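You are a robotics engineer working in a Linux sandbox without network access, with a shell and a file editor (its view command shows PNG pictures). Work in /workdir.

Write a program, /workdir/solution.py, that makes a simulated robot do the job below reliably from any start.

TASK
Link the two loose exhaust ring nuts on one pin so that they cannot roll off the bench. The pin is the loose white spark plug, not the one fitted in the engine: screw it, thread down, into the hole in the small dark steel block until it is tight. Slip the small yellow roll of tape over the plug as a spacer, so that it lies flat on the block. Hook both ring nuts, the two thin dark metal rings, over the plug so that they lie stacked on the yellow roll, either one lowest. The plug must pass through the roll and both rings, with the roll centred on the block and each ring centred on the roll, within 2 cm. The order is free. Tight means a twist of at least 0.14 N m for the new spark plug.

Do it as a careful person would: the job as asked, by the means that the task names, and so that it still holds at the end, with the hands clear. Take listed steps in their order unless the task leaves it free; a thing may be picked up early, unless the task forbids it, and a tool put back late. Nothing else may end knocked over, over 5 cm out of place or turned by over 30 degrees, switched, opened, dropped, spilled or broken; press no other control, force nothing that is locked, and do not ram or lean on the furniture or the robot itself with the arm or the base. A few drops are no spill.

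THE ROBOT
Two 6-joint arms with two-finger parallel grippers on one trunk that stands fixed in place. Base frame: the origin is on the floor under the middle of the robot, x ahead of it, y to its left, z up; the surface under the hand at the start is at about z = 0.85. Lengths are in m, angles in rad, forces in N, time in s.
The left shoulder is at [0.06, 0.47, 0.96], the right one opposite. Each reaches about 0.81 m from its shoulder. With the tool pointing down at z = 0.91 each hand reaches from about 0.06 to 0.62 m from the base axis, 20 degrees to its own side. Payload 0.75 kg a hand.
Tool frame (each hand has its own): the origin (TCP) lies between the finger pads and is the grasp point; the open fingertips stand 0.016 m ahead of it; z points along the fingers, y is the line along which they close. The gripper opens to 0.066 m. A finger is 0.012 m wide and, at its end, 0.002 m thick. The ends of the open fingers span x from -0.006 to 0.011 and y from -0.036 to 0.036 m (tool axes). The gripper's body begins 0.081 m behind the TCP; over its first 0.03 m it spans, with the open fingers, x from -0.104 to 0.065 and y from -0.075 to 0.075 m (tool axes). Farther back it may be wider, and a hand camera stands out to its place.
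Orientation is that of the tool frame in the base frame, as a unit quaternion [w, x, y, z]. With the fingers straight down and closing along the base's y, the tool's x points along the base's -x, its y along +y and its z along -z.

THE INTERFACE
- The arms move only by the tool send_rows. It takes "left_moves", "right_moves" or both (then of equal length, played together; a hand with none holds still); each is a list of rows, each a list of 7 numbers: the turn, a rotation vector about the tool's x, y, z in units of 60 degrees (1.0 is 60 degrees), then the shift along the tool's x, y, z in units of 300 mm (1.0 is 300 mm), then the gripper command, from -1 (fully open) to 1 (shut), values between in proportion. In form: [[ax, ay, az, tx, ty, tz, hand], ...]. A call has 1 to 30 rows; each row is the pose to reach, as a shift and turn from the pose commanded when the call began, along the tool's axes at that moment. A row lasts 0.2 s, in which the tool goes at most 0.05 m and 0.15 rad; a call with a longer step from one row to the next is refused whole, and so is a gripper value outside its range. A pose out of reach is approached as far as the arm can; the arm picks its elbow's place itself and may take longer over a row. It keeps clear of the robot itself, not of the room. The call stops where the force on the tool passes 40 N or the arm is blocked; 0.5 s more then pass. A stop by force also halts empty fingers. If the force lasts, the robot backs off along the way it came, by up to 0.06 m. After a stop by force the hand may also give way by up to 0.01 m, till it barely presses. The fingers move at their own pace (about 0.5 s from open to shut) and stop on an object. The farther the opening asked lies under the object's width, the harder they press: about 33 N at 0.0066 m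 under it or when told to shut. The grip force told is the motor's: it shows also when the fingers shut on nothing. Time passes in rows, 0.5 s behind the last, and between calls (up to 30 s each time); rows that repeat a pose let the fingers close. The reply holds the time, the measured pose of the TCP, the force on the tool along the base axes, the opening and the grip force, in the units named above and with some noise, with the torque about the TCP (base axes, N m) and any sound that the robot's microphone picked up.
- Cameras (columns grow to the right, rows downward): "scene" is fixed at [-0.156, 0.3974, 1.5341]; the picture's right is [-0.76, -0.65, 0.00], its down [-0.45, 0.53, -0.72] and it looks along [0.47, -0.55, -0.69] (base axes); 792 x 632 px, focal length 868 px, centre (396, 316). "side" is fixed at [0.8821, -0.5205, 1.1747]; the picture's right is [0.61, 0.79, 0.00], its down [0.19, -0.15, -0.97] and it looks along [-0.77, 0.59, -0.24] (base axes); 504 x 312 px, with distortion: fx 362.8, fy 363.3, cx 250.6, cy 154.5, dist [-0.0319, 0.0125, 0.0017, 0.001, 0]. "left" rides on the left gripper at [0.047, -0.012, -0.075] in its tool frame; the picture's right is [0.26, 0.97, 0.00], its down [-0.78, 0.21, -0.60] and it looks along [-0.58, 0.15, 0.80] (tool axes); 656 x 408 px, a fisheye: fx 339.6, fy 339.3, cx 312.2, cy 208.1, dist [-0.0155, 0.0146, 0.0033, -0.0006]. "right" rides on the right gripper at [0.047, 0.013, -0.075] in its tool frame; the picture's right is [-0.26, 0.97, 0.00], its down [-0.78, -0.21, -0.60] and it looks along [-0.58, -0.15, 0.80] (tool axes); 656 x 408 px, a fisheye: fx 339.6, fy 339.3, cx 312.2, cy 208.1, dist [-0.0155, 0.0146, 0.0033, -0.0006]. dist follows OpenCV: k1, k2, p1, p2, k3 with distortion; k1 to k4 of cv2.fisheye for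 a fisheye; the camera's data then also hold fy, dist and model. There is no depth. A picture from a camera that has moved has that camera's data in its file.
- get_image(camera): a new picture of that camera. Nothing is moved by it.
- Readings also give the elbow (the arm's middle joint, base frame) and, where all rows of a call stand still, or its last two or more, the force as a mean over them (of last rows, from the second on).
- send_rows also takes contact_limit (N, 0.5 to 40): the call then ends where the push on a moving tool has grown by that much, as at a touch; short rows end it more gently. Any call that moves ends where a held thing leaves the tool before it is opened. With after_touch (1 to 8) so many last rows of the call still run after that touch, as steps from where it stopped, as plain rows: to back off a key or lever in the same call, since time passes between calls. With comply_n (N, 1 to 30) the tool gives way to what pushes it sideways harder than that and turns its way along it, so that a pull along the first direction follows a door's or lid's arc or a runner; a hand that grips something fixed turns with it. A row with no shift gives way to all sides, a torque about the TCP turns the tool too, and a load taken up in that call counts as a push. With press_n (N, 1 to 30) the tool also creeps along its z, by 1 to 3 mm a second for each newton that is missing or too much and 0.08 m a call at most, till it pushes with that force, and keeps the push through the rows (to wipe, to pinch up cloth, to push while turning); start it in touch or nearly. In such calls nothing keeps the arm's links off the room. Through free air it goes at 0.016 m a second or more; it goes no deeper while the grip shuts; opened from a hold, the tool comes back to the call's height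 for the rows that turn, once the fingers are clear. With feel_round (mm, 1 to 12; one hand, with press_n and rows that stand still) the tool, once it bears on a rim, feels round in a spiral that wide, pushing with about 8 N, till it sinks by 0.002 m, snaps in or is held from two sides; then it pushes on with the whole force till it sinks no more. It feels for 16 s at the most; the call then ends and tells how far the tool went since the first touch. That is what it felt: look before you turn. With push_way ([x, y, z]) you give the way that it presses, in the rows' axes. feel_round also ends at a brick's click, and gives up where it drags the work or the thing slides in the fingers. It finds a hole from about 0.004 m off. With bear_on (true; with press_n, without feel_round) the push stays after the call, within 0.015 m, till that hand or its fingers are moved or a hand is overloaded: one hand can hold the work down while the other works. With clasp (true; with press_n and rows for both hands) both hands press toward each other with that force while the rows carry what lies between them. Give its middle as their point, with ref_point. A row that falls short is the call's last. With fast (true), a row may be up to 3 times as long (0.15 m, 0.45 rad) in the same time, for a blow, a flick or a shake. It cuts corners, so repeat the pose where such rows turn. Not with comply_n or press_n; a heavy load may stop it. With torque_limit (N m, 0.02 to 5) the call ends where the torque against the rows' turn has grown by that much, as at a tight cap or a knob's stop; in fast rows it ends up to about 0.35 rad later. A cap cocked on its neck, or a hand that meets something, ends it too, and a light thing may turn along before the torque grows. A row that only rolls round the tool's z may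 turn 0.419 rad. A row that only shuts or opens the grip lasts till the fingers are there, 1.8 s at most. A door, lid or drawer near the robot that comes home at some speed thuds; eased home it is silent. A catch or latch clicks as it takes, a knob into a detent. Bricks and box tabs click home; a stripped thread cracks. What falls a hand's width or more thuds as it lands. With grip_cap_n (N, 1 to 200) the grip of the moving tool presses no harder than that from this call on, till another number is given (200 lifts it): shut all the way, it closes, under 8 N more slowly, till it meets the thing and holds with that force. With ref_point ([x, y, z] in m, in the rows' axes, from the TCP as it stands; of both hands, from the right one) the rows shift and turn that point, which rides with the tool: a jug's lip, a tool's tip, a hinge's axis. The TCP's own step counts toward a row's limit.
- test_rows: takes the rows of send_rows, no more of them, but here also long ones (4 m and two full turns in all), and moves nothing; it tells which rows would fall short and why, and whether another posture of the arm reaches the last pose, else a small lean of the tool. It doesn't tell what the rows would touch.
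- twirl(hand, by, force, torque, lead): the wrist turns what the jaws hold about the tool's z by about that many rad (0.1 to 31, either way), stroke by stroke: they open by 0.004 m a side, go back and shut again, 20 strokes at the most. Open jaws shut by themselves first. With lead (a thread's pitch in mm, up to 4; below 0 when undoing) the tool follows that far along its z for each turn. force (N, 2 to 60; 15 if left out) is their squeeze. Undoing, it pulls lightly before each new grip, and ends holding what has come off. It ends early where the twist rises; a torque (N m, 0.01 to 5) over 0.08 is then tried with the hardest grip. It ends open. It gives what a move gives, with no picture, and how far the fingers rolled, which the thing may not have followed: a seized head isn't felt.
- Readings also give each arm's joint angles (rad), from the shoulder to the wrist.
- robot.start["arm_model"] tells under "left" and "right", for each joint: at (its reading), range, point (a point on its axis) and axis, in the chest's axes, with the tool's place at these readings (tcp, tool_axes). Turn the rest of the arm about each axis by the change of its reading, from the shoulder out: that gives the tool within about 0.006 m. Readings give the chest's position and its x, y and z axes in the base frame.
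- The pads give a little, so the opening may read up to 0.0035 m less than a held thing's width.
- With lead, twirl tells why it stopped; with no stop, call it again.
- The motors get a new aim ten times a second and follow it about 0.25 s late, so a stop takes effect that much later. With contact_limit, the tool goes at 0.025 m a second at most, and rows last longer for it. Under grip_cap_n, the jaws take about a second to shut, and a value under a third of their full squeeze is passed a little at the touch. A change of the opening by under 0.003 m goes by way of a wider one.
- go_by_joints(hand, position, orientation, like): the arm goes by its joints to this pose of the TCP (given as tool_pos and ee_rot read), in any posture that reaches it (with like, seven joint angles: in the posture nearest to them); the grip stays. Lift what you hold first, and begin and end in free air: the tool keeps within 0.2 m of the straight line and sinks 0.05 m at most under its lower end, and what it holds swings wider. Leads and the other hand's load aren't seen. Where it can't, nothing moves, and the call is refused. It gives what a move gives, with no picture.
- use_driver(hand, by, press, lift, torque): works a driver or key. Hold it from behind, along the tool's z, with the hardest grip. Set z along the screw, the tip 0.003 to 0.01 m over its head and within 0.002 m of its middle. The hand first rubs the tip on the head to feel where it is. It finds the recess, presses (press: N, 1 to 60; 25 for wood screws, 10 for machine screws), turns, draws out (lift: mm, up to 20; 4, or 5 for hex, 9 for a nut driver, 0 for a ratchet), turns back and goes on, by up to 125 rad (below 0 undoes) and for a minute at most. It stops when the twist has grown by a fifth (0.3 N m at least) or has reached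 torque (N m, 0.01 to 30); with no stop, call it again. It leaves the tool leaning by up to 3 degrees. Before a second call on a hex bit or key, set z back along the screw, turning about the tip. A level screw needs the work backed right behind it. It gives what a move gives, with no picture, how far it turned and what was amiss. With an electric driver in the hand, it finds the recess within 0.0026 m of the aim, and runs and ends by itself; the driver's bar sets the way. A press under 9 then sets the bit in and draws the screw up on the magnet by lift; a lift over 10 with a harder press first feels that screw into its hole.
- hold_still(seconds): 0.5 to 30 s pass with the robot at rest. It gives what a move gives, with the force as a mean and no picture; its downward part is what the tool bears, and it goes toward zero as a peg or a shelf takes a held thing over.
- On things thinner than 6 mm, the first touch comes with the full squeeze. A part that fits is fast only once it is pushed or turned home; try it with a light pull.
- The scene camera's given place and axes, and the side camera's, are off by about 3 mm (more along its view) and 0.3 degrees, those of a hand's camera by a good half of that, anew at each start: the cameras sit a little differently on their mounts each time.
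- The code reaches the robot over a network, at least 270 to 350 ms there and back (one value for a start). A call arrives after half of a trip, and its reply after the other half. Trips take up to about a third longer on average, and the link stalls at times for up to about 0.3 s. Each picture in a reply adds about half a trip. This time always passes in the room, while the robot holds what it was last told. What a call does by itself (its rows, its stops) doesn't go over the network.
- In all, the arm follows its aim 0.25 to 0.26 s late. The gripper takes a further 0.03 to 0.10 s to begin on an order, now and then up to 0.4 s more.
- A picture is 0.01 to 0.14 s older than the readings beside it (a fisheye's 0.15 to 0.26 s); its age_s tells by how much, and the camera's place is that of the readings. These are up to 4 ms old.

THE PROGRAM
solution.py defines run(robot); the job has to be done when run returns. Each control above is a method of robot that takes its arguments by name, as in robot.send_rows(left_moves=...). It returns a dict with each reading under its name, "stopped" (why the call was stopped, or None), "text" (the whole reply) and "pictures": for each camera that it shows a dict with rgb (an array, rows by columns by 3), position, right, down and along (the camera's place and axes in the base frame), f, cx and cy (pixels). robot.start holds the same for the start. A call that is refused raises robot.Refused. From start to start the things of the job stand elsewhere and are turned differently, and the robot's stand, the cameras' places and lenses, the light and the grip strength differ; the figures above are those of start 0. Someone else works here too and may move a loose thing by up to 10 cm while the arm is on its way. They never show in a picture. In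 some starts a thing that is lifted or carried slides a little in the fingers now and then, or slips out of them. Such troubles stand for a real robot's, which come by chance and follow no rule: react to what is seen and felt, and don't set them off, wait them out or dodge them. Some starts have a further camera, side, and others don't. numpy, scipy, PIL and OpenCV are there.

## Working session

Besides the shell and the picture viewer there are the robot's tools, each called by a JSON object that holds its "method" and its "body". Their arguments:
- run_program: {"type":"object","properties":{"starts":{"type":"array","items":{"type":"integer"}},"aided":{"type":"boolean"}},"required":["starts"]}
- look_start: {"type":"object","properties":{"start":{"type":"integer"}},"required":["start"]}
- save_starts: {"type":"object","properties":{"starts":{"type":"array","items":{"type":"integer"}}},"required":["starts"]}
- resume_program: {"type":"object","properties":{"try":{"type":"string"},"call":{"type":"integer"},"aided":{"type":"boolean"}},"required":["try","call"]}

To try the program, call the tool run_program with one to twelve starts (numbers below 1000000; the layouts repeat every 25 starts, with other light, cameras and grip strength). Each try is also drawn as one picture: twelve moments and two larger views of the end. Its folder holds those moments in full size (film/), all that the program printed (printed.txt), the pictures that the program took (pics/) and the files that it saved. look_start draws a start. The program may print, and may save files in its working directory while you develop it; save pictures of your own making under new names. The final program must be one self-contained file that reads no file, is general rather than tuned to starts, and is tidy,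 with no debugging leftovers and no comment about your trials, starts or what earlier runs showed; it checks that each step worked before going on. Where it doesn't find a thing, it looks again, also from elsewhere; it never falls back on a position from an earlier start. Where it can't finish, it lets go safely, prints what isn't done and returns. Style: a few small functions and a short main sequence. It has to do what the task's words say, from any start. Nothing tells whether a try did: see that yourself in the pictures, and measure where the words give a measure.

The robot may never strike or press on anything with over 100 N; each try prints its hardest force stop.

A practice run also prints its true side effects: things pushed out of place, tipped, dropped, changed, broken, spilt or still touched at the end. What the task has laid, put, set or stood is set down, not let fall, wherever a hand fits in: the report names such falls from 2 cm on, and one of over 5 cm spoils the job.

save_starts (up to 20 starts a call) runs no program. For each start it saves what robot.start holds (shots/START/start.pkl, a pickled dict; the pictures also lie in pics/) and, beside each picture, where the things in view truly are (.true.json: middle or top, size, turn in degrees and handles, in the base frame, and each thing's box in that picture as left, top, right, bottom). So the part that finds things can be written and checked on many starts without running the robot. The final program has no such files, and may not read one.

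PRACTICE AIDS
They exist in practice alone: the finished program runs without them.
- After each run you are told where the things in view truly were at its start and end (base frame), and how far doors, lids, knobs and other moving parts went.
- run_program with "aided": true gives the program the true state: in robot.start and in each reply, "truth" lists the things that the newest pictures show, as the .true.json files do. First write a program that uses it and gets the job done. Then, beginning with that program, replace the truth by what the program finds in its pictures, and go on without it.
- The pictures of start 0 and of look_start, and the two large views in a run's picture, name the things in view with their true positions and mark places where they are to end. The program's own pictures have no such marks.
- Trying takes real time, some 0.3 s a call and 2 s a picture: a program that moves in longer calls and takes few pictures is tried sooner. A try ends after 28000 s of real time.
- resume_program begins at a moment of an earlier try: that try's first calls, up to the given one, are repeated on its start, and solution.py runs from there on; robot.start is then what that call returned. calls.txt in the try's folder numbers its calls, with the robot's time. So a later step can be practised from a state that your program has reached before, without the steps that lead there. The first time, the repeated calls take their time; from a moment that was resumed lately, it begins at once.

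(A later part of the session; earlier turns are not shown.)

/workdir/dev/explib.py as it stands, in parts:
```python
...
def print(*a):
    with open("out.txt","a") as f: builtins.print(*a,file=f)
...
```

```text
truly, at the start (base frame, m): spark plug stand middle [0.335, -0.14, 0.861], turned 48.0 degrees; insulating tape middle [0.527, -0.27, 0.86], turned 101.0 degrees; exhaust ring nut middle [0.279, -0.037, 0.854], turned -70.0 degrees; exhaust ring nut middle [0.316, 0.04, 0.855], turned 142.0 degrees; old spark plug middle [0.423, 0.436, 0.969], turned -84.0 degrees; new spark plug middle [0.34, -0.25, 0.887], turned -90.0 degrees; rusty footrest bar middle [0.382, 0.427, 0.859], turned -90.0 degrees; headline page middle [0.463, 0.396, 0.85], its own corners [[0.303, 0.568, 0.852], [0.258, 0.282, 0.85], [0.623, 0.224, 0.85], [0.668, 0.51, 0.854]], 100% lying open; flywheel middle [0.341, 0.269, 0.924], turned to 0.4 degrees (shut 0.0, open 360.0); air box cover middle [0.397, 0.188, 1.079], turned -91.0 degrees; sale page middle [0.424, -0.365, 0.85], its own corners [[0.276, -0.218, 0.85], [0.272, -0.507, 0.854], [0.571, -0.513, 0.85], [0.576, -0.223, 0.85]], 100% lying open; black air filter middle [0.396, 0.187, 1.068], turned -91.0 degrees; moped engine middle [0.425, 0.22, 0.953], turned -90.0 degrees; front wheel middle [0.622, 0.294, 1.029], turned -90.0 degrees; oil filler cap middle [0.456, 0.128, 1.029], turned -90.0 degrees; drive sprocket middle [0.339, 0.157, 0.929], turned to 0.0 degrees (shut 0.0, open 360.0)
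truly, at the end (base frame, m): spark plug stand middle [0.332, -0.145, 0.861], turned 43.0 degrees; insulating tape middle [0.334, -0.144, 0.881], turned 108.0 degrees; exhaust ring nut middle [0.331, -0.145, 0.895], turned -32.0 degrees; exhaust ring nut middle [0.333, -0.144, 0.904], turned 56.0 degrees; air box cover middle [0.397, 0.188, 1.079], turned -91.0 degrees; black air filter middle [0.396, 0.187, 1.068], turned -91.0 degrees; flywheel middle [0.341, 0.269, 0.924], turned to 0.4 degrees (shut 0.0, open 360.0); old spark plug middle [0.423, 0.436, 0.969], turned -84.0 degrees; drive sprocket middle [0.339, 0.157, 0.929], turned to 0.0 degrees (shut 0.0, open 360.0); sale page middle [0.424, -0.365, 0.85], its own corners [[0.276, -0.218, 0.85], [0.272, -0.507, 0.854], [0.571, -0.513, 0.85], [0.576, -0.223, 0.85]], 100% lying open; new spark plug middle [0.332, -0.145, 0.894], turned -92.0 degrees; moped engine middle [0.425, 0.22, 0.953], turned -90.0 degrees; gear lever middle [0.316, 0.175, 0.865], turned to -0.0 degrees (shut 0.0, open 24.0); rusty footrest bar middle [0.382, 0.427, 0.859], turned -90.0 degrees; oil filler cap middle [0.456, 0.128, 1.029], turned -90.0 degrees; advert page middle [0.387, 0.19, 0.85], its own corners [[0.246, 0.308, 0.85], [0.239, 0.083, 0.853], [0.528, 0.073, 0.85], [0.536, 0.297, 0.85]], 100% lying open
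truly, parts that move: flywheel turns from 0 (shut) to 360 (open) degrees: 0.4 at the start, 0.4 to 0.4 on the way, 0.4 at the end; drive sprocket turns from 0 (shut) to 360 (open) degrees: 0 at the start, 0 to 0 on the way, 0 at the end; gear lever turns from 0 (shut) to 24 (open) degrees: -0 at the start, -0 to -0 on the way, -0 at the end; left red clip turns from 0 (shut) to 80 (open) degrees: -0 at the start, -0 to -0 on the way, -0 at the end; yellow latch turns from 0 (shut) to 80 (open) degrees: -0 at the start, -0 to -0 on the way, -0 at the end; right red clip turns from 0 (shut) to 80 (open) degrees: -0 at the start, -0 to -0 on the way, -0 at the end; clear organiser cover turns from 0 (shut) to 85 (open) degrees: -0 at the start, -0 to -0 on the way, -0 at the end; tool box lid turns from 0 (shut) to 100 (open) degrees: -0 at the start, -0 to -0 on the way, -0 at the end
Done.

start 104: the program ran to its end; ended at 650 s after 271 calls; force stops 0; side effects: none; picture: runs/026_start104/film.png
truly, at the start (base frame, m): spark plug stand middle [0.343, -0.132, 0.861], turned 26.0 degrees; insulating tape middle [0.534, -0.261, 0.86], turned -91.0 degrees; exhaust ring nut middle [0.286, -0.033, 0.855], turned -167.0 degrees; exhaust ring nut middle [0.316, 0.04, 0.855], turned 142.0 degrees; old spark plug middle [0.423, 0.436, 0.969], turned -84.0 degrees; new spark plug middle [0.34, -0.25, 0.887], turned -90.0 degrees; rusty footrest bar middle [0.382, 0.427, 0.859], turned -90.0 degrees; headline page middle [0.463, 0.396, 0.85], its own corners [[0.303, 0.568, 0.852], [0.258, 0.282, 0.85], [0.623, 0.224, 0.85], [0.668, 0.51, 0.854]], 100% lying open; flywheel middle [0.341, 0.269, 0.924], turned to 0.4 degrees (shut 0.0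, open 360.0); sale page middle [0.424, -0.365, 0.85], its own corners [[0.276, -0.218, 0.85], [0.272, -0.507, 0.854], [0.571, -0.513, 0.85], [0.576, -0.223, 0.85]], 100% lying open; air box cover middle [0.397, 0.188, 1.079], turned -91.0 degrees; black air filter middle [0.396, 0.187, 1.068], turned -91.0 degrees; brake arm middle [0.562, 0.244, 1.033], turned to -0.0 degrees (shut 0.0, open 25.0); moped engine middle [0.425, 0.22, 0.953], turned -90.0 degrees; front wheel middle [0.622, 0.294, 1.029], turned -90.0 degrees; drive sprocket middle [0.339, 0.157, 0.929], turned to 0.0 degrees (shut 0.0, open 360.0)
truly, at the end (base frame, m): spark plug stand middle [0.342, -0.136, 0.861], turned 16.0 degrees; insulating tape middle [0.343, -0.136, 0.881], turned -49.0 degrees; exhaust ring nut middle [0.341, -0.135, 0.895], turned -145.0 degrees; exhaust ring nut middle [0.343, -0.134, 0.904], turned 176.0 degrees; air box cover middle [0.397, 0.188, 1.079], turned -91.0 degrees; black air filter middle [0.395, 0.188, 1.068], turned -91.0 degrees; flywheel middle [0.341, 0.269, 0.924], turned to 0.4 degrees (shut 0.0, open 360.0); old spark plug middle [0.423, 0.436, 0.969], turned -84.0 degrees; sale page middle [0.424, -0.365, 0.85], its own corners [[0.276, -0.218, 0.85], [0.272, -0.507, 0.854], [0.571, -0.513, 0.85], [0.576, -0.223, 0.85]], 100% lying open; drive sprocket middle [0.339, 0.157, 0.929], turned to 0.0 degrees (shut 0.0, open 360.0); moped engine middle [0.425, 0.22, 0.953], turned -90.0 degrees; new spark plug middle [0.342, -0.136, 0.894], turned -80.0 degrees; gear lever middle [0.316, 0.175, 0.865], turned to -0.0 degrees (shut 0.0, open 24.0); rusty footrest bar middle [0.382, 0.427, 0.859], turned -90.0 degrees; oil filler cap middle [0.456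, 0.128, 1.029], turned -90.0 degrees; advert page middle [0.387, 0.19, 0.85], its own corners [[0.246, 0.308, 0.85], [0.239, 0.083, 0.853], [0.528, 0.072, 0.85], [0.536, 0.297, 0.85]], 100% lying open
truly, parts that move: flywheel turns from 0 (shut) to 360 (open) degrees: 0.4 at the start, 0.4 to 0.4 on the way, 0.4 at the end; brake arm turns from 0 (shut) to 25 (open) degrees: -0 at the start, -0 to -0 on the way, -0 at the end; drive sprocket turns from 0 (shut) to 360 (open) degrees: 0 at the start, 0 to 0 on the way, 0 at the end; gear lever turns from 0 (shut) to 24 (open) degrees: -0 at the start, -0 to -0 on the way, -0 at the end; left red clip turns from 0 (shut) to 80 (open) degrees: -0 at the start, -0 to -0 on the way, -0 at the end; yellow latch turns from 0 (shut) to 80 (open) degrees: -0 at the start, -0 to -0 on the way, -0 at the end; right red clip turns from 0 (shut) to 80 (open) degrees: -0 at the start, -0 to -0 on the way, -0 at the end; clear organiser cover turns from 0 (shut) to 85 (open) degrees: -0 at the start, -0 to -0 on the way, -0 at the end
Done.

start 105: the program ran to its end; ended at 637 s after 282 calls; force stops 0; side effects: none; picture: runs/026_start105/film.png
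truly, at the start (base frame, m): spark plug stand middle [0.292, -0.032, 0.861], turned -164.0 degrees; insulating tape middle [0.434, -0.145, 0.86], turned -42.0 degrees; exhaust ring nut middle [0.28, 0.069, 0.854], turned -23.0 degrees; exhaust ring nut middle [0.316, 0.14, 0.855], turned 142.0 degrees; new spark plug middle [0.34, -0.15, 0.887], turned -90.0 degrees; drive sprocket middle [0.339, 0.257, 0.929], turned to 0.0 degrees (shut 0.0, open 360.0); black air filter middle [0.396, 0.287, 1.068], turned -91.0 degrees; air box cover middle [0.397, 0.288, 1.079], turned -91.0 degrees; oil filler cap middle [0.456, 0.228, 1.029], turned -90.0 degrees; sale page middle [0.424, -0.265, 0.85], its own corners [[0.276, -0.118, 0.85], [0.272, -0.407, 0.854], [0.571, -0.413, 0.85], [0.576, -0.123, 0.85]], 100% lying open; gear lever middle [0.316, 0.275, 0.865], turned to -0.0 degrees (shut 0.0, open 24.0); yellow-edged page middle [0.407, 0.189, 0.85], its own corners [[0.29, 0.341, 0.85], [0.274, 0.052, 0.85], [0.523, 0.037, 0.85], [0.54, 0.327, 0.85]], 100% lying open; moped engine middle [0.425, 0.32, 0.953], turned -90.0 degrees; flywheel middle [0.341, 0.369, 0.924], turned to 0.4 degrees (shut 0.0, open 360.0); advert page middle [0.387, 0.29, 0.85], its own corners [[0.246, 0.408, 0.85], [0.239, 0.183, 0.853], [0.528, 0.173, 0.85], [0.536, 0.397, 0.85]], 100% lying open; right red clip middle [0.671, -0.249, 0.954], turned to -0.0 degrees (shut 0.0, open 80.0)
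truly, at the end (base frame, m): spark plug stand middle [0.291, -0.032, 0.861], turned -167.0 degrees; insulating tape middle [0.291, -0.032, 0.881], turned -21.0 degrees; exhaust ring nut middle [0.29, -0.032, 0.895], turned -48.0 degrees; exhaust ring nut middle [0.29, -0.033, 0.904], turned 147.0 degrees; air box cover middle [0.397, 0.288, 1.079], turned -91.0 degrees; black air filter middle [0.396, 0.287, 1.068], turned -91.0 degrees; flywheel middle [0.341, 0.369, 0.924], turned to 0.4 degrees (shut 0.0, open 360.0); drive sprocket middle [0.339, 0.257, 0.929], turned to 0.0 degrees (shut 0.0, open 360.0); gear lever middle [0.316, 0.275, 0.865], turned to -0.0 degrees (shut 0.0, open 24.0); moped engine middle [0.425, 0.32, 0.953], turned -90.0 degrees; oil filler cap middle [0.456, 0.228, 1.029], turned -90.0 degrees; old spark plug middle [0.423, 0.536, 0.969], turned -84.0 degrees; sale page middle [0.424, -0.265, 0.85], its own corners [[0.276, -0.118, 0.85], [0.272, -0.407, 0.854], [0.571, -0.413, 0.85], [0.576, -0.123, 0.85]], 100% lying open; advert page middle [0.387, 0.29, 0.85], its own corners [[0.246, 0.408, 0.85], [0.239, 0.183, 0.853], [0.528, 0.173, 0.85], [0.536, 0.397, 0.85]], 100% lying open; rusty footrest bar middle [0.382, 0.527, 0.859], turned -90.0 degrees; brake arm middle [0.562, 0.344, 1.033], turned to -0.0 degrees (shut 0.0, open 25.0)
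truly, parts that move: drive sprocket turns from 0 (shut) to 360 (open) degrees: 0 at the start, 0 to 0 on the way, 0 at the end; gear lever turns from 0 (shut) to 24 (open) degrees: -0 at the start, -0 to -0 on the way, -0 at the end; flywheel turns from 0 (shut) to 360 (open) degrees: 0.4 at the start, 0.4 to 0.4 on the way, 0.4 at the end; right red clip turns from 0 (shut) to 80 (open) degrees: -0 at the start, -0 to -0 on the way, -0 at the end; brake arm turns from 0 (shut) to 25 (open) degrees: -0 at the start, -0 to -0 on the way, -0 at the end; left red clip turns from 0 (shut) to 80 (open) degrees: -0 at the start, -0 to -0 on the way, -0 at the end; yellow latch turns from 0 (shut) to 80 (open) degrees: -0 at the start, -0 to -0 on the way, -0 at the end; tool box lid turns from 0 (shut) to 100 (open) degrees: -0 at the start, -0 to -0 on the way, -0 at the end
Done.

start 106: the program ran to its end; ended at 648 s after 298 calls; force stops 0; side effects: none; picture: runs/026_start106/film.png
truly, at the start (base frame, m): spark plug stand middle [0.365, -0.052, 0.861], turned 141.0 degrees; insulating tape middle [0.603, -0.099, 0.86], turned -164.0 degrees; exhaust ring nut middle [0.333, 0.059, 0.854], turned 168.0 degrees; exhaust ring nut middle [0.331, 0.123, 0.855], turned 104.0 degrees; new spark plug middle [0.39, -0.15, 0.887], turned -90.0 degrees; drive sprocket middle [0.389, 0.257, 0.929], turned to 0.0 degrees (shut 0.0, open 360.0); black air filter middle [0.446, 0.287, 1.068], turned -91.0 degrees; air box cover middle [0.447, 0.288, 1.079], turned -91.0 degrees; oil filler cap middle [0.506, 0.228, 1.029], turned -90.0 degrees; gear lever middle [0.366, 0.275, 0.865], turned to -0.0 degrees (shut 0.0, open 24.0); yellow-edged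 page middle [0.457, 0.189, 0.85], its own corners [[0.34, 0.341, 0.85], [0.324, 0.051, 0.85], [0.573, 0.037, 0.85], [0.59, 0.327, 0.85]], 100% lying open; sale page middle [0.474, -0.265, 0.85], its own corners [[0.326, -0.118, 0.85], [0.321, -0.407, 0.854], [0.621, -0.413, 0.85], [0.626, -0.123, 0.85]], 100% lying open; moped engine middle [0.475, 0.32, 0.953], turned -90.0 degrees; flywheel middle [0.391, 0.369, 0.924], turned to 0.4 degrees (shut 0.0, open 360.0); advert page middle [0.437, 0.29, 0.85], its own corners [[0.296, 0.408, 0.85], [0.289, 0.183, 0.853], [0.578, 0.172, 0.85], [0.586, 0.397, 0.85]], 100% lying open; black saddle middle [0.661, 0.055, 0.986], turned -91.0 degrees
truly, at the end (base frame, m): spark plug stand middle [0.367, -0.051, 0.861], turned 133.0 degrees; insulating tape middle [0.369, -0.05, 0.881], turned -125.0 degrees; exhaust ring nut middle [0.367, -0.05, 0.904], turned 151.0 degrees; exhaust ring nut middle [0.37, -0.049, 0.895], turned 100.0 degrees; air box cover middle [0.447, 0.288, 1.079], turned -91.0 degrees; black air filter middle [0.446, 0.287, 1.068], turned -91.0 degrees; drive sprocket middle [0.389, 0.257, 0.929], turned to 0.0 degrees (shut 0.0, open 360.0); gear lever middle [0.366, 0.275, 0.865], turned to -0.0 degrees (shut 0.0, open 24.0); moped engine middle [0.475, 0.32, 0.953], turned -90.0 degrees; oil filler cap middle [0.506, 0.228, 1.029], turned -90.0 degrees; sale page middle [0.474, -0.266, 0.85], its own corners [[0.325, -0.12, 0.85], [0.323, -0.41, 0.854], [0.623, -0.412, 0.85], [0.625, -0.122, 0.85]], 100% lying open; advert page middle [0.437, 0.29, 0.85], its own corners [[0.297, 0.408, 0.85], [0.288, 0.183, 0.853], [0.578, 0.172, 0.85], [0.586, 0.397, 0.85]], 100% lying open; new spark plug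 middle [0.367, -0.051, 0.894], turned -61.0 degrees
truly, parts that move: drive sprocket turns from 0 (shut) to 360 (open) degrees: 0 at the start, 0 to 0 on the way, 0 at the end; gear lever turns from 0 (shut) to 24 (open) degrees: -0 at the start, -0 to -0 on the way, -0 at the end; flywheel turns from 0 (shut) to 360 (open) degrees: 0.4 at the start, 0.4 to 0.4 on the way, 0.4 at the end; brake arm turns from 0 (shut) to 25 (open) degrees: -0 at the start, -0 to -0 on the way, -0 at the end; left red clip turns from 0 (shut) to 80 (open) degrees: -0 at the start, -0 to -0 on the way, -0 at the end; yellow latch turns from 0 (shut) to 80 (open) degrees: -0 at the start, -0 to -0 on the way, -0 at the end; right red clip turns from 0 (shut) to 80 (open) degrees: -0 at the start, -0 to -0 on the way, -0 at the end; tool box lid turns from 0 (shut) to 100 (open) degrees: -0 at the start, -0 to -0 on the way, -0 at the end
Done.

start 107: the program ran to its end; ended at 929 s after 418 calls; force stops 0; side effects: none; picture: runs/026_start107/film.png
truly, at the start (base frame, m): spark plug stand middle [0.354, -0.159, 0.861], turned 121.0 degrees; insulating tape middle [0.58, -0.272, 0.86], turned 167.0 degrees; exhaust ring nut middle [0.375, -0.051, 0.855], turned -78.0 degrees; exhaust ring nut middle [0.29, -0.024, 0.855], turned -48.0 degrees; old spark plug middle [0.423, 0.436, 0.969], turned -84.0 degrees; new spark plug middle [0.34, -0.25, 0.887], turned -90.0 degrees; rusty footrest bar middle [0.382, 0.427, 0.859], turned -90.0 degrees; headline page middle [0.463, 0.396, 0.85], its own corners [[0.303, 0.568, 0.852], [0.258, 0.282, 0.85], [0.623, 0.224, 0.85], [0.668, 0.51, 0.854]], 100% lying open; sale page middle [0.424, -0.365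, 0.85], its own corners [[0.276, -0.218, 0.85], [0.272, -0.507, 0.854], [0.571, -0.513, 0.85], [0.576, -0.223, 0.85]], 100% lying open; flywheel middle [0.341, 0.269, 0.924], turned to 0.4 degrees (shut 0.0, open 360.0); air box cover middle [0.397, 0.188, 1.079], turned -91.0 degrees; black air filter middle [0.396, 0.187, 1.068], turned -91.0 degrees; brake arm middle [0.562, 0.244, 1.033], turned to -0.0 degrees (shut 0.0, open 25.0); moped engine middle [0.425, 0.22, 0.953], turned -90.0 degrees; front wheel middle [0.622, 0.294, 1.029], turned -90.0 degrees; oil filler cap middle [0.456, 0.128, 1.029], turned -90.0 degrees
truly, at the end (base frame, m): spark plug stand middle [0.351, -0.159, 0.861], turned 117.0 degrees; insulating tape middle [0.354, -0.158, 0.881], turned -153.0 degrees; exhaust ring nut middle [0.352, -0.16, 0.904], turned -118.0 degrees; exhaust ring nut middle [0.351, -0.161, 0.895], turned -29.0 degrees; air box cover middle [0.397, 0.188, 1.079], turned -91.0 degrees; black air filter middle [0.395, 0.188, 1.068], turned -91.0 degrees; flywheel middle [0.341, 0.269, 0.924], turned to 0.4 degrees (shut 0.0, open 360.0); old spark plug middle [0.423, 0.436, 0.969], turned -84.0 degrees; sale page middle [0.424, -0.365, 0.85], its own corners [[0.277, -0.217, 0.85], [0.272, -0.507, 0.854], [0.571, -0.513, 0.85], [0.577, -0.223, 0.85]], 100% lying open; drive sprocket middle [0.339, 0.157, 0.929], turned to 0.0 degrees (shut 0.0, open 360.0); new spark plug middle [0.351, -0.159, 0.894], turned -113.0 degrees; moped engine middle [0.425, 0.22, 0.953], turned -90.0 degrees; rusty footrest bar middle [0.382, 0.427, 0.859], turned -90.0 degrees; gear lever middle [0.316, 0.175, 0.865], turned to -0.0 degrees (shut 0.0, open 24.0); oil filler cap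 middle [0.456, 0.128, 1.029], turned -90.0 degrees; advert page middle [0.387, 0.19, 0.85], its own corners [[0.246, 0.308, 0.85], [0.239, 0.083, 0.853], [0.528, 0.073, 0.85], [0.536, 0.297, 0.85]], 100% lying open
truly, parts that move: flywheel turns from 0 (shut) to 360 (open) degrees: 0.4 at the start, 0.4 to 0.4 on the way, 0.4 at the end; brake arm turns from 0 (shut) to 25 (open) degrees: -0 at the start, -0 to -0 on the way, -0 at the end; drive sprocket turns from 0 (shut) to 360 (open) degrees: 0 at the start, 0 to 0 on the way, 0 at the end; gear lever turns from 0 (shut) to 24 (open) degrees: -0 at the start, -0 to -0 on the way, -0 at the end; left red clip turns from 0 (shut) to 80 (open) degrees: -0 at the start, -0 to -0 on the way, -0 at the end; yellow latch turns from 0 (shut) to 80 (open) degrees: -0 at the start, -0 to -0 on the way, -0 at the end; right red clip turns from 0 (shut) to 80 (open) degrees: -0 at the start, -0 to -0 on the way, -0 at the end; clear organiser cover turns from 0 (shut) to 85 (open) degrees: -0 at the start, -0 to -0 on the way, -0 at the end
Setback: the tape has slipped out of the fingers
Setback: the fingers have missed the ring
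Done.

start 108: the program ran to its end; ended at 677 s after 284 calls; force stops 0; side effects: none; picture: runs/026_start108/film.png
truly, at the start (base frame, m): spark plug stand middle [0.408, -0.035, 0.861], turned -78.0 degrees; insulating tape middle [0.519, -0.093, 0.86], turned 72.0 degrees; exhaust ring nut middle [0.349, 0.063, 0.855], turned -106.0 degrees; exhaust ring nut middle [0.366, 0.14, 0.855], turned 142.0 degrees; air box cover middle [0.447, 0.288, 1.079], turned -91.0 degrees; black air filter middle [0.446, 0.287, 1.068], turned -91.0 degrees; new spark plug middle [0.39, -0.15, 0.887], turned -90.0 degrees; drive sprocket middle [0.389, 0.257, 0.929], turned to 0.0 degrees (shut 0.0, open 360.0); oil filler cap middle [0.506, 0.228, 1.029], turned -90.0 degrees; gear lever middle [0.366, 0.275, 0.865], turned to -0.0 degrees (shut 0.0, open 24.0); yellow-edged page middle [0.457, 0.189, 0.85], its own corners [[0.34, 0.341, 0.85], [0.324, 0.051, 0.85], [0.573, 0.037, 0.85], [0.59, 0.327, 0.85]], 100% lying open; flywheel middle [0.391, 0.369, 0.924], turned to 0.4 degrees (shut 0.0, open 360.0); moped engine middle [0.475, 0.32, 0.953], turned -90.0 degrees; advert page middle [0.437, 0.29, 0.85], its own corners [[0.296, 0.408, 0.85], [0.289, 0.183, 0.853], [0.578, 0.173, 0.85], [0.586, 0.397, 0.85]], 100% lying open; sale page middle [0.474, -0.265, 0.85], its own corners [[0.326, -0.118, 0.85], [0.322, -0.407, 0.854], [0.621, -0.413, 0.85], [0.626, -0.123, 0.85]], 100% lying open; black saddle middle [0.661, 0.055, 0.986], turned -91.0 degrees
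truly, at the end (base frame, m): spark plug stand middle [0.409, -0.035, 0.861], turned -88.0 degrees; insulating tape middle [0.41, -0.035, 0.881], turned 44.0 degrees; exhaust ring nut middle [0.409, -0.034, 0.895], turned -84.0 degrees; exhaust ring nut middle [0.411, -0.034, 0.904], turned 156.0 degrees; air box cover middle [0.447, 0.288, 1.079], turned -91.0 degrees; black air filter middle [0.446, 0.287, 1.068], turned -91.0 degrees; flywheel middle [0.391, 0.369, 0.924], turned to 0.4 degrees (shut 0.0, open 360.0); drive sprocket middle [0.389, 0.257, 0.929], turned to 0.0 degrees (shut 0.0, open 360.0); gear lever middle [0.366, 0.275, 0.865], turned to -0.0 degrees (shut 0.0, open 24.0); moped engine middle [0.475, 0.32, 0.953], turned -90.0 degrees; oil filler cap middle [0.506, 0.228, 1.029], turned -90.0 degrees; sale page middle [0.474, -0.265, 0.85], its own corners [[0.326, -0.118, 0.85], [0.322, -0.407, 0.854], [0.621, -0.413, 0.85], [0.626, -0.123, 0.85]], 100% lying open; advert page middle [0.437, 0.29, 0.85], its own corners [[0.296, 0.408, 0.85], [0.289, 0.183, 0.853], [0.578, 0.173, 0.85], [0.586, 0.397, 0.85]], 100% lying open; rusty footrest bar middle [0.432, 0.527, 0.859], turned -90.0 degrees
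truly, parts that move: drive sprocket turns from 0 (shut) to 360 (open) degrees: 0 at the start, 0 to 0 on the way, 0 at the end; gear lever turns from 0 (shut) to 24 (open) degrees: -0 at the start, -0 to -0 on the way, -0 at the end; flywheel turns from 0 (shut) to 360 (open) degrees: 0.4 at the start, 0.4 to 0.4 on the way, 0.4 at the end; brake arm turns from 0 (shut) to 25 (open) degrees: -0 at the start, -0 to -0 on the way, -0 at the end; yellow latch turns from 0 (shut) to 80 (open) degrees: -0 at the start, -0 to -0 on the way, -0 at the end; left red clip turns from 0 (shut) to 80 (open) degrees: -0 at the start, -0 to -0 on the way, -0 at the end; right red clip turns from 0 (shut) to 80 (open) degrees: -0 at the start, -0 to -0 on the way, -0 at the end; tool box lid turns from 0 (shut) to 100 (open) degrees: -0 at the start, -0 to -0 on the way, -0 at the end
Done.

start 109: the program ran to its end; ended at 650 s after 290 calls; force stops 0; side effects: none; picture: runs/026_start109/film.png
truly, at the start (base frame, m): spark plug stand middle [0.346, -0.005, 0.861], turned 79.0 degrees; insulating tape middle [0.485, -0.025, 0.859], turned 52.0 degrees; exhaust ring nut middle [0.286, 0.105, 0.854], turned -19.0 degrees; exhaust ring nut middle [0.317, 0.19, 0.855], turned 142.0 degrees; air box cover middle [0.397, 0.338, 1.079], turned -91.0 degrees; black air filter middle [0.396, 0.337, 1.068], turned -91.0 degrees; oil filler cap middle [0.456, 0.278, 1.029], turned -90.0 degrees; new spark plug middle [0.34, -0.1, 0.887], turned -90.0 degrees; drive sprocket middle [0.339, 0.307, 0.929], turned to 0.0 degrees (shut 0.0, open 360.0); sale page middle [0.424, -0.215, 0.85], its own corners [[0.276, -0.068, 0.85], [0.272, -0.357, 0.854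], [0.571, -0.363, 0.85], [0.576, -0.073, 0.85]], 100% lying open; moped engine middle [0.425, 0.37, 0.953], turned -90.0 degrees; yellow-edged page middle [0.407, 0.239, 0.85], its own corners [[0.29, 0.391, 0.85], [0.274, 0.101, 0.85], [0.523, 0.087, 0.85], [0.54, 0.377, 0.85]], 100% lying open; gear lever middle [0.316, 0.325, 0.865], turned to -0.0 degrees (shut 0.0, open 24.0); flywheel middle [0.341, 0.419, 0.924], turned to 0.4 degrees (shut 0.0, open 360.0); advert page middle [0.387, 0.34, 0.85], its own corners [[0.246, 0.458, 0.85], [0.239, 0.233, 0.853], [0.528, 0.222, 0.85], [0.536, 0.447, 0.85]], 100% lying open; black saddle middle [0.612, 0.105, 0.986], turned -91.0 degrees
truly, at the end (base frame, m): spark plug stand middle [0.344, -0.007, 0.861], turned 76.0 degrees; insulating tape middle [0.343, -0.006, 0.881], turned 38.0 degrees; exhaust ring nut middle [0.344, -0.006, 0.895], turned -29.0 degrees; exhaust ring nut middle [0.347, -0.006, 0.904], turned 146.0 degrees; air box cover middle [0.397, 0.338, 1.079], turned -91.0 degrees; oil filler cap middle [0.456, 0.278, 1.029], turned -90.0 degrees; moped engine middle [0.425, 0.37, 0.953], turned -90.0 degrees; advert page middle [0.387, 0.34, 0.85], its own corners [[0.246, 0.458, 0.85], [0.239, 0.233, 0.853], [0.528, 0.223, 0.85], [0.536, 0.447, 0.85]], 100% lying open; sale page middle [0.424, -0.215, 0.85], its own corners [[0.276, -0.068, 0.85], [0.272, -0.357, 0.854], [0.571, -0.363, 0.85], [0.576, -0.073, 0.85]], 100% lying open; yellow-edged page middle [0.407, 0.239, 0.85], its own corners [[0.29, 0.391, 0.85], [0.274, 0.101, 0.85], [0.523, 0.087, 0.85], [0.54, 0.377, 0.85]], 100% lying open; brake arm middle [0.562, 0.393, 1.033], turned to -0.0 degrees (shut 0.0, open 25.0)
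truly, parts that move: drive sprocket turns from 0 (shut) to 360 (open) degrees: 0 at the start, 0 to 0 on the way, 0 at the end; gear lever turns from 0 (shut) to 24 (open) degrees: -0 at the start, -0 to -0 on the way, -0 at the end; flywheel turns from 0 (shut) to 360 (open) degrees: 0.4 at the start, 0.4 to 0.4 on the way, 0.4 at the end; brake arm turns from 0 (shut) to 25 (open) degrees: -0 at the start, -0 to -0 on the way, -0 at the end; yellow latch turns from 0 (shut) to 80 (open) degrees: -0 at the start, -0 to -0 on the way, -0 at the end; right red clip turns from 0 (shut) to 80 (open) degrees: -0 at the start, -0 to -0 on the way, -0 at the end; left red clip turns from 0 (shut) to 80 (open) degrees: -0 at the start, -0 to -0 on the way, -0 at the end; tool box lid turns from 0 (shut) to 100 (open) degrees: -0 at the start, -0 to -0 on the way, -0 at the end
Done.

start 110: the program ran to its end; ended at 679 s after 290 calls; force stops 0; side effects: none; picture: runs/026_start110/film.png
truly, at the start (base frame, m): spark plug stand middle [0.362, -0.031, 0.861], turned 106.0 degrees; insulating tape middle [0.464, -0.001, 0.859], turned -92.0 degrees; exhaust ring nut middle [0.328, 0.097, 0.855], turned 167.0 degrees; exhaust ring nut middle [0.316, 0.14, 0.855], turned 142.0 degrees; black air filter middle [0.396, 0.287, 1.068], turned -91.0 degrees; drive sprocket middle [0.339, 0.257, 0.929], turned to 0.0 degrees (shut 0.0, open 360.0); air box cover middle [0.397, 0.288, 1.079], turned -91.0 degrees; oil filler cap middle [0.456, 0.228, 1.029], turned -90.0 degrees; new spark plug middle [0.34, -0.15, 0.887], turned -90.0 degrees; gear lever middle [0.316, 0.275, 0.865], turned to -0.0 degrees (shut 0.0, open 24.0); yellow-edged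 page middle [0.407, 0.189, 0.85], its own corners [[0.29, 0.341, 0.85], [0.274, 0.051, 0.85], [0.523, 0.037, 0.85], [0.54, 0.327, 0.85]], 100% lying open; moped engine middle [0.425, 0.32, 0.953], turned -90.0 degrees; flywheel middle [0.341, 0.369, 0.924], turned to 0.4 degrees (shut 0.0, open 360.0); advert page middle [0.387, 0.29, 0.85], its own corners [[0.246, 0.408, 0.85], [0.239, 0.183, 0.853], [0.528, 0.173, 0.85], [0.536, 0.397, 0.85]], 100% lying open; sale page middle [0.424, -0.265, 0.85], its own corners [[0.276, -0.118, 0.85], [0.272, -0.407, 0.854], [0.571, -0.413, 0.85], [0.576, -0.123, 0.85]], 100% lying open; black saddle middle [0.627, 0.056, 0.986], turned -81.0 degrees
truly, at the end (base frame, m): spark plug stand middle [0.362, -0.033, 0.861], turned 94.0 degrees; insulating tape middle [0.363, -0.033, 0.881], turned -66.0 degrees; exhaust ring nut middle [0.363, -0.032, 0.895], turned 160.0 degrees; exhaust ring nut middle [0.364, -0.034, 0.904], turned 161.0 degrees; air box cover middle [0.397, 0.288, 1.079], turned -91.0 degrees; black air filter middle [0.396, 0.287, 1.068], turned -91.0 degrees; flywheel middle [0.341, 0.369, 0.924], turned to 0.4 degrees (shut 0.0, open 360.0); drive sprocket middle [0.339, 0.257, 0.929], turned to 0.0 degrees (shut 0.0, open 360.0); gear lever middle [0.316, 0.275, 0.865], turned to -0.0 degrees (shut 0.0, open 24.0); oil filler cap middle [0.456, 0.228, 1.029], turned -90.0 degrees; moped engine middle [0.425, 0.32, 0.953], turned -90.0 degrees; sale page middle [0.424, -0.265, 0.85], its own corners [[0.276, -0.118, 0.85], [0.272, -0.408, 0.854], [0.572, -0.413, 0.85], [0.576, -0.123, 0.85]], 100% lying open; advert page middle [0.387, 0.29, 0.85], its own corners [[0.246, 0.408, 0.85], [0.239, 0.183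, 0.853], [0.528, 0.173, 0.85], [0.536, 0.397, 0.85]], 100% lying open; rusty footrest bar middle [0.382, 0.527, 0.859], turned -90.0 degrees; yellow-edged page middle [0.407, 0.189, 0.85], its own corners [[0.29, 0.341, 0.85], [0.274, 0.052, 0.85], [0.523, 0.037, 0.85], [0.54, 0.327, 0.85]], 100% lying open; headline page middle [0.463, 0.496, 0.85], its own corners [[0.303, 0.668, 0.852], [0.258, 0.382, 0.85], [0.623, 0.324, 0.85], [0.668, 0.61, 0.854]], 100% lying open
truly, parts that move: drive sprocket turns from 0 (shut) to 360 (open) degrees: 0 at the start, 0 to 0 on the way, 0 at the end; gear lever turns from 0 (shut) to 24 (open) degrees: -0 at the start, -0 to -0 on the way, -0 at the end; flywheel turns from 0 (shut) to 360 (open) degrees: 0.4 at the start, 0.4 to 0.4 on the way, 0.4 at the end; right red clip turns from 0 (shut) to 80 (open) degrees: -0 at the start, -0 to -0 on the way, -0 at the end; left red clip turns from 0 (shut) to 80 (open) degrees: -0 at the start, -0 to -0 on the way, -0 at the end; yellow latch turns from 0 (shut) to 80 (open) degrees: -0 at the start, -0 to -0 on the way, -0 at the end
Done.

start 111: the program ran to its end; ended at 637 s after 288 calls; force stops 0; side effects: none; picture: runs/026_start111/film.png
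truly, at the start (base frame, m): spark plug stand middle [0.296, -0.029, 0.861], turned 68.0 degrees; insulating tape middle [0.488, -0.1, 0.86], turned -31.0 degrees; exhaust ring nut middle [0.328, 0.097, 0.855], turned 167.0 degrees; exhaust ring nut middle [0.316, 0.14, 0.855], turned 142.0 degrees; new spark plug middle [0.34, -0.15, 0.887], turned -90.0 degrees; black air filter middle [0.396, 0.287, 1.068], turned -91.0 degrees; air box cover middle [0.397, 0.288, 1.079], turned -91.0 degrees; drive sprocket middle [0.339, 0.257, 0.929], turned to 0.0 degrees (shut 0.0, open 360.0); oil filler cap middle [0.456, 0.228, 1.029], turned -90.0 degrees; gear lever middle [0.316, 0.275, 0.865], turned to -0.0 degrees (shut 0.0, open 24.0); yellow-edged page middle [0.407, 0.189, 0.85], its own corners [[0.29, 0.341, 0.85], [0.274, 0.051, 0.85], [0.523, 0.037, 0.85], [0.54, 0.327, 0.85]], 100% lying open; moped engine middle [0.425, 0.32, 0.953], turned -90.0 degrees; flywheel middle [0.341, 0.369, 0.924], turned to 0.4 degrees (shut 0.0, open 360.0); sale page middle [0.424, -0.265, 0.85], its own corners [[0.276, -0.118, 0.85], [0.271, -0.407, 0.854], [0.571, -0.413, 0.85], [0.576, -0.123, 0.85]], 100% lying open; advert page middle [0.387, 0.29, 0.85], its own corners [[0.246, 0.408, 0.85], [0.239, 0.183, 0.853], [0.528, 0.173, 0.85], [0.536, 0.397, 0.85]], 100% lying open; black saddle middle [0.607, 0.054, 0.986], turned -90.0 degrees
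truly, at the end (base frame, m): spark plug stand middle [0.294, -0.032, 0.861], turned 59.0 degrees; insulating tape middle [0.295, -0.03, 0.881], turned -11.0 degrees; exhaust ring nut middle [0.296, -0.032, 0.895], turned 137.0 degrees; exhaust ring nut middle [0.296, -0.033, 0.904], turned 158.0 degrees; air box cover middle [0.397, 0.288, 1.079], turned -91.0 degrees; black air filter middle [0.395, 0.287, 1.068], turned -91.0 degrees; flywheel middle [0.341, 0.369, 0.924], turned to 0.4 degrees (shut 0.0, open 360.0); drive sprocket middle [0.339, 0.257, 0.929], turned to 0.0 degrees (shut 0.0, open 360.0); gear lever middle [0.316, 0.275, 0.865], turned to -0.0 degrees (shut 0.0, open 24.0); oil filler cap middle [0.456, 0.228, 1.029], turned -90.0 degrees; moped engine middle [0.425, 0.32, 0.953], turned -90.0 degrees; sale page middle [0.424, -0.265, 0.85], its own corners [[0.276, -0.118, 0.85], [0.272, -0.407, 0.854], [0.571, -0.413, 0.85], [0.576, -0.123, 0.85]], 100% lying open; advert page middle [0.387, 0.29, 0.85], its own corners [[0.247, 0.408, 0.85], [0.239, 0.183, 0.853], [0.528, 0.172, 0.85], [0.536, 0.397, 0.85]], 100% lying open; rusty footrest bar middle [0.382, 0.527, 0.859], turned -90.0 degrees; brake arm middle [0.562, 0.343, 1.033], turned to -0.0 degrees (shut 0.0, open 25.0); yellow-edged page middle [0.407, 0.19, 0.857], its own corners [[0.292, 0.342, 0.856], [0.275, 0.054, 0.873], [0.514, 0.042, 0.867], [0.541, 0.325, 0.85]], 100% lying open
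truly, parts that move: drive sprocket turns from 0 (shut) to 360 (open) degrees: 0 at the start, 0 to 0 on the way, 0 at the end; gear lever turns from 0 (shut) to 24 (open) degrees: -0 at the start, -0 to -0 on the way, -0 at the end; flywheel turns from 0 (shut) to 360 (open) degrees: 0.4 at the start, 0.4 to 0.4 on the way, 0.4 at the end; brake arm turns from 0 (shut) to 25 (open) degrees: -0 at the start, -0 to -0 on the way, -0 at the end; right red clip turns from 0 (shut) to 80 (open) degrees: -0 at the start, -0 to -0 on the way, -0 at the end; left red clip turns from 0 (shut) to 80 (open) degrees: -0 at the start, -0 to -0 on the way, -0 at the end; yellow latch turns from 0 (shut) to 80 (open) degrees: -0 at the start, -0 to -0 on the way, -0 at the end; tool box lid turns from 0 (shut) to 100 (open) degrees: -0 at the start, -0 to -0 on the way, -0 at the end
Done.
```

```bash
cd /workdir/dev; cmp ../solution.py final_v26.py && echo same; ls ../runs/026_start111 ../runs/026_start111/film; python3 -c "
import cv2; print(cv2.imread('../runs/026_start111/film.png').shape)"
```

```text
same
../runs/026_start111:
calls.txt
film
film.png
pics
printed.txt
solution.py

../runs/026_start111/film:
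00_0s.png
01_24s.png
02_50s.png
03_76s.png
04_134s.png
05_174s.png
06_221s.png
07_274s.png
08_350s.png
09_432s.png
10_533s.png
11_637s.png
(1000, 1280, 3)
```

View /workdir/runs/026_start111/film.png

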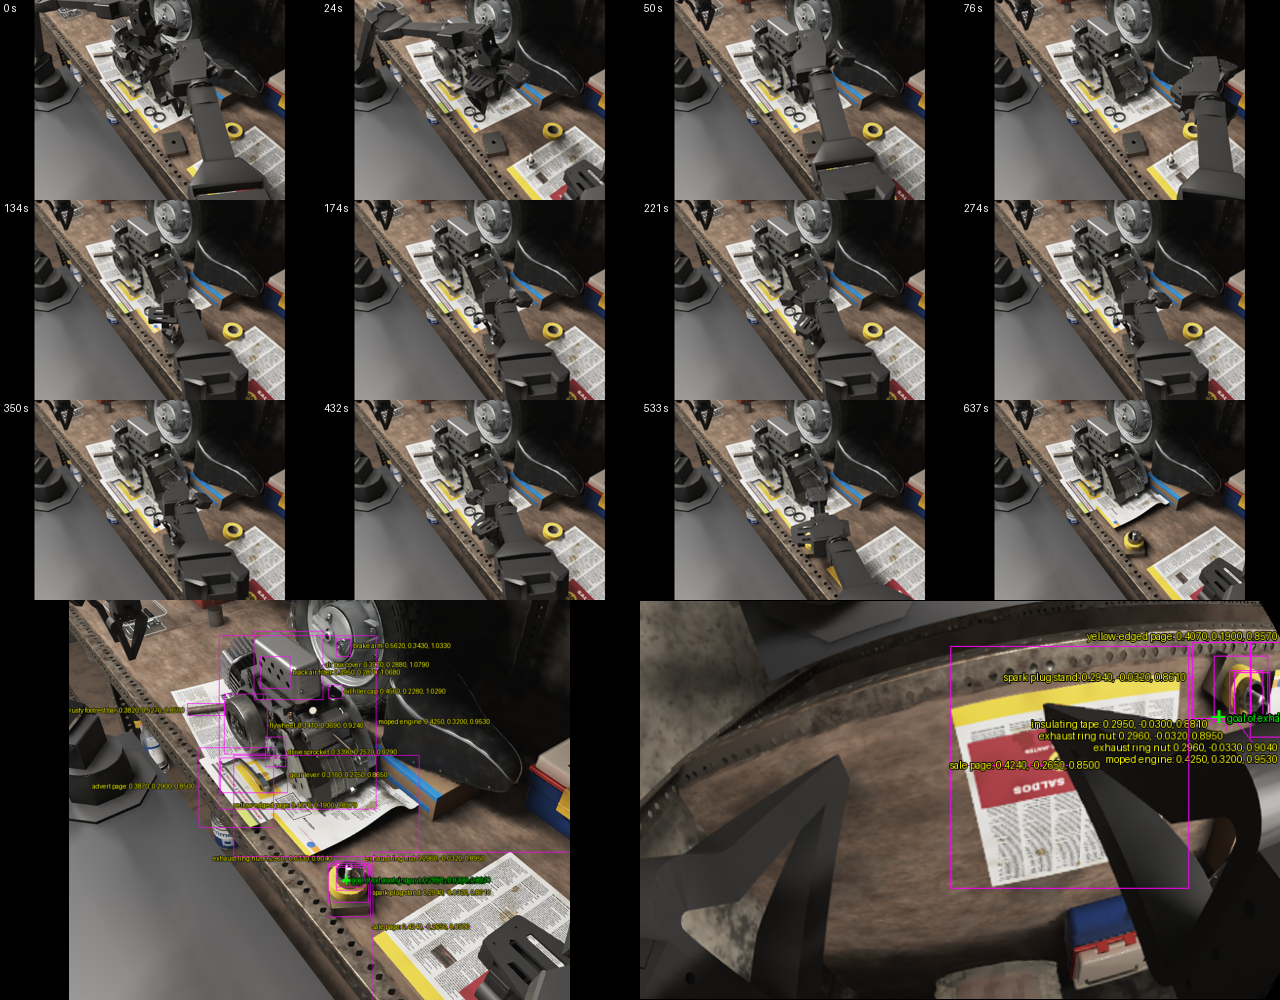

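```bash
cd /workdir; cmp solution.py dev/final_v26.py && echo same; wc -l solution.py; ls runs | tail -14; ls runs/026_start100 runs/026_start100/film; cat dev/mont.py
```

```text
same
1188 solution.py
024_start73
025_start66
026_start100
026_start101
026_start102
026_start103
026_start104
026_start105
026_start106
026_start107
026_start108
026_start109
026_start110
026_start111
runs/026_start100:
calls.txt
film
film.png
pics
printed.txt
solution.py

runs/026_start100/film:
00_0s.png
01_23s.png
02_64s.png
03_117s.png
04_148s.png
05_187s.png
06_266s.png
07_333s.png
08_414s.png
09_516s.png
10_712s.png
11_796s.png
import cv2, numpy as np, sys
def mont(files, cols, w=None):
    ims=[cv2.imread(f) if isinstance(f,str) else f for f in files]
    if w is None: w=ims[0].shape[1]
    h=int(w*ims[0].shape[0]/ims[0].shape[1])
    ims=[cv2.resize(i,(w,h),interpolation=cv2.INTER_AREA if i.shape[1]>w else cv2.INTER_CUBIC) for i in ims]
    while len(ims)%cols: ims.append(np.zeros_like(ims[0]))
    return np.vstack([np.hstack(ims[i:i+cols]) for i in range(0,len(ims),cols)])
if __name__=='__main__':
    cv2.imwrite(sys.argv[1],mont(sys.argv[4:],int(sys.argv[2]),int(sys.argv[3])))
```

```bash
cd /workdir; python3 dev/mont.py dev/ends026.png 3 640 $(for s in 100 101 102 103 104 105 106 107 108 109 110 111; do ls runs/026_start$s/film/11_*.png; done); for s in 100 101 102 103 104 105 106 107 108 109 110 111; do echo "== $s"; cat runs/026_start$s/printed.txt; done
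```

```text
== 100
Done.
== 101
Done.
== 102
Setback: the tape has slipped out of the fingers
Done.
== 103
Done.
== 104
Done.
== 105
Done.
== 106
Done.
== 107
Setback: the tape has slipped out of the fingers
Setback: the fingers have missed the ring
Done.
== 108
Done.
== 109
Done.
== 110
Done.
== 111
Done.
```

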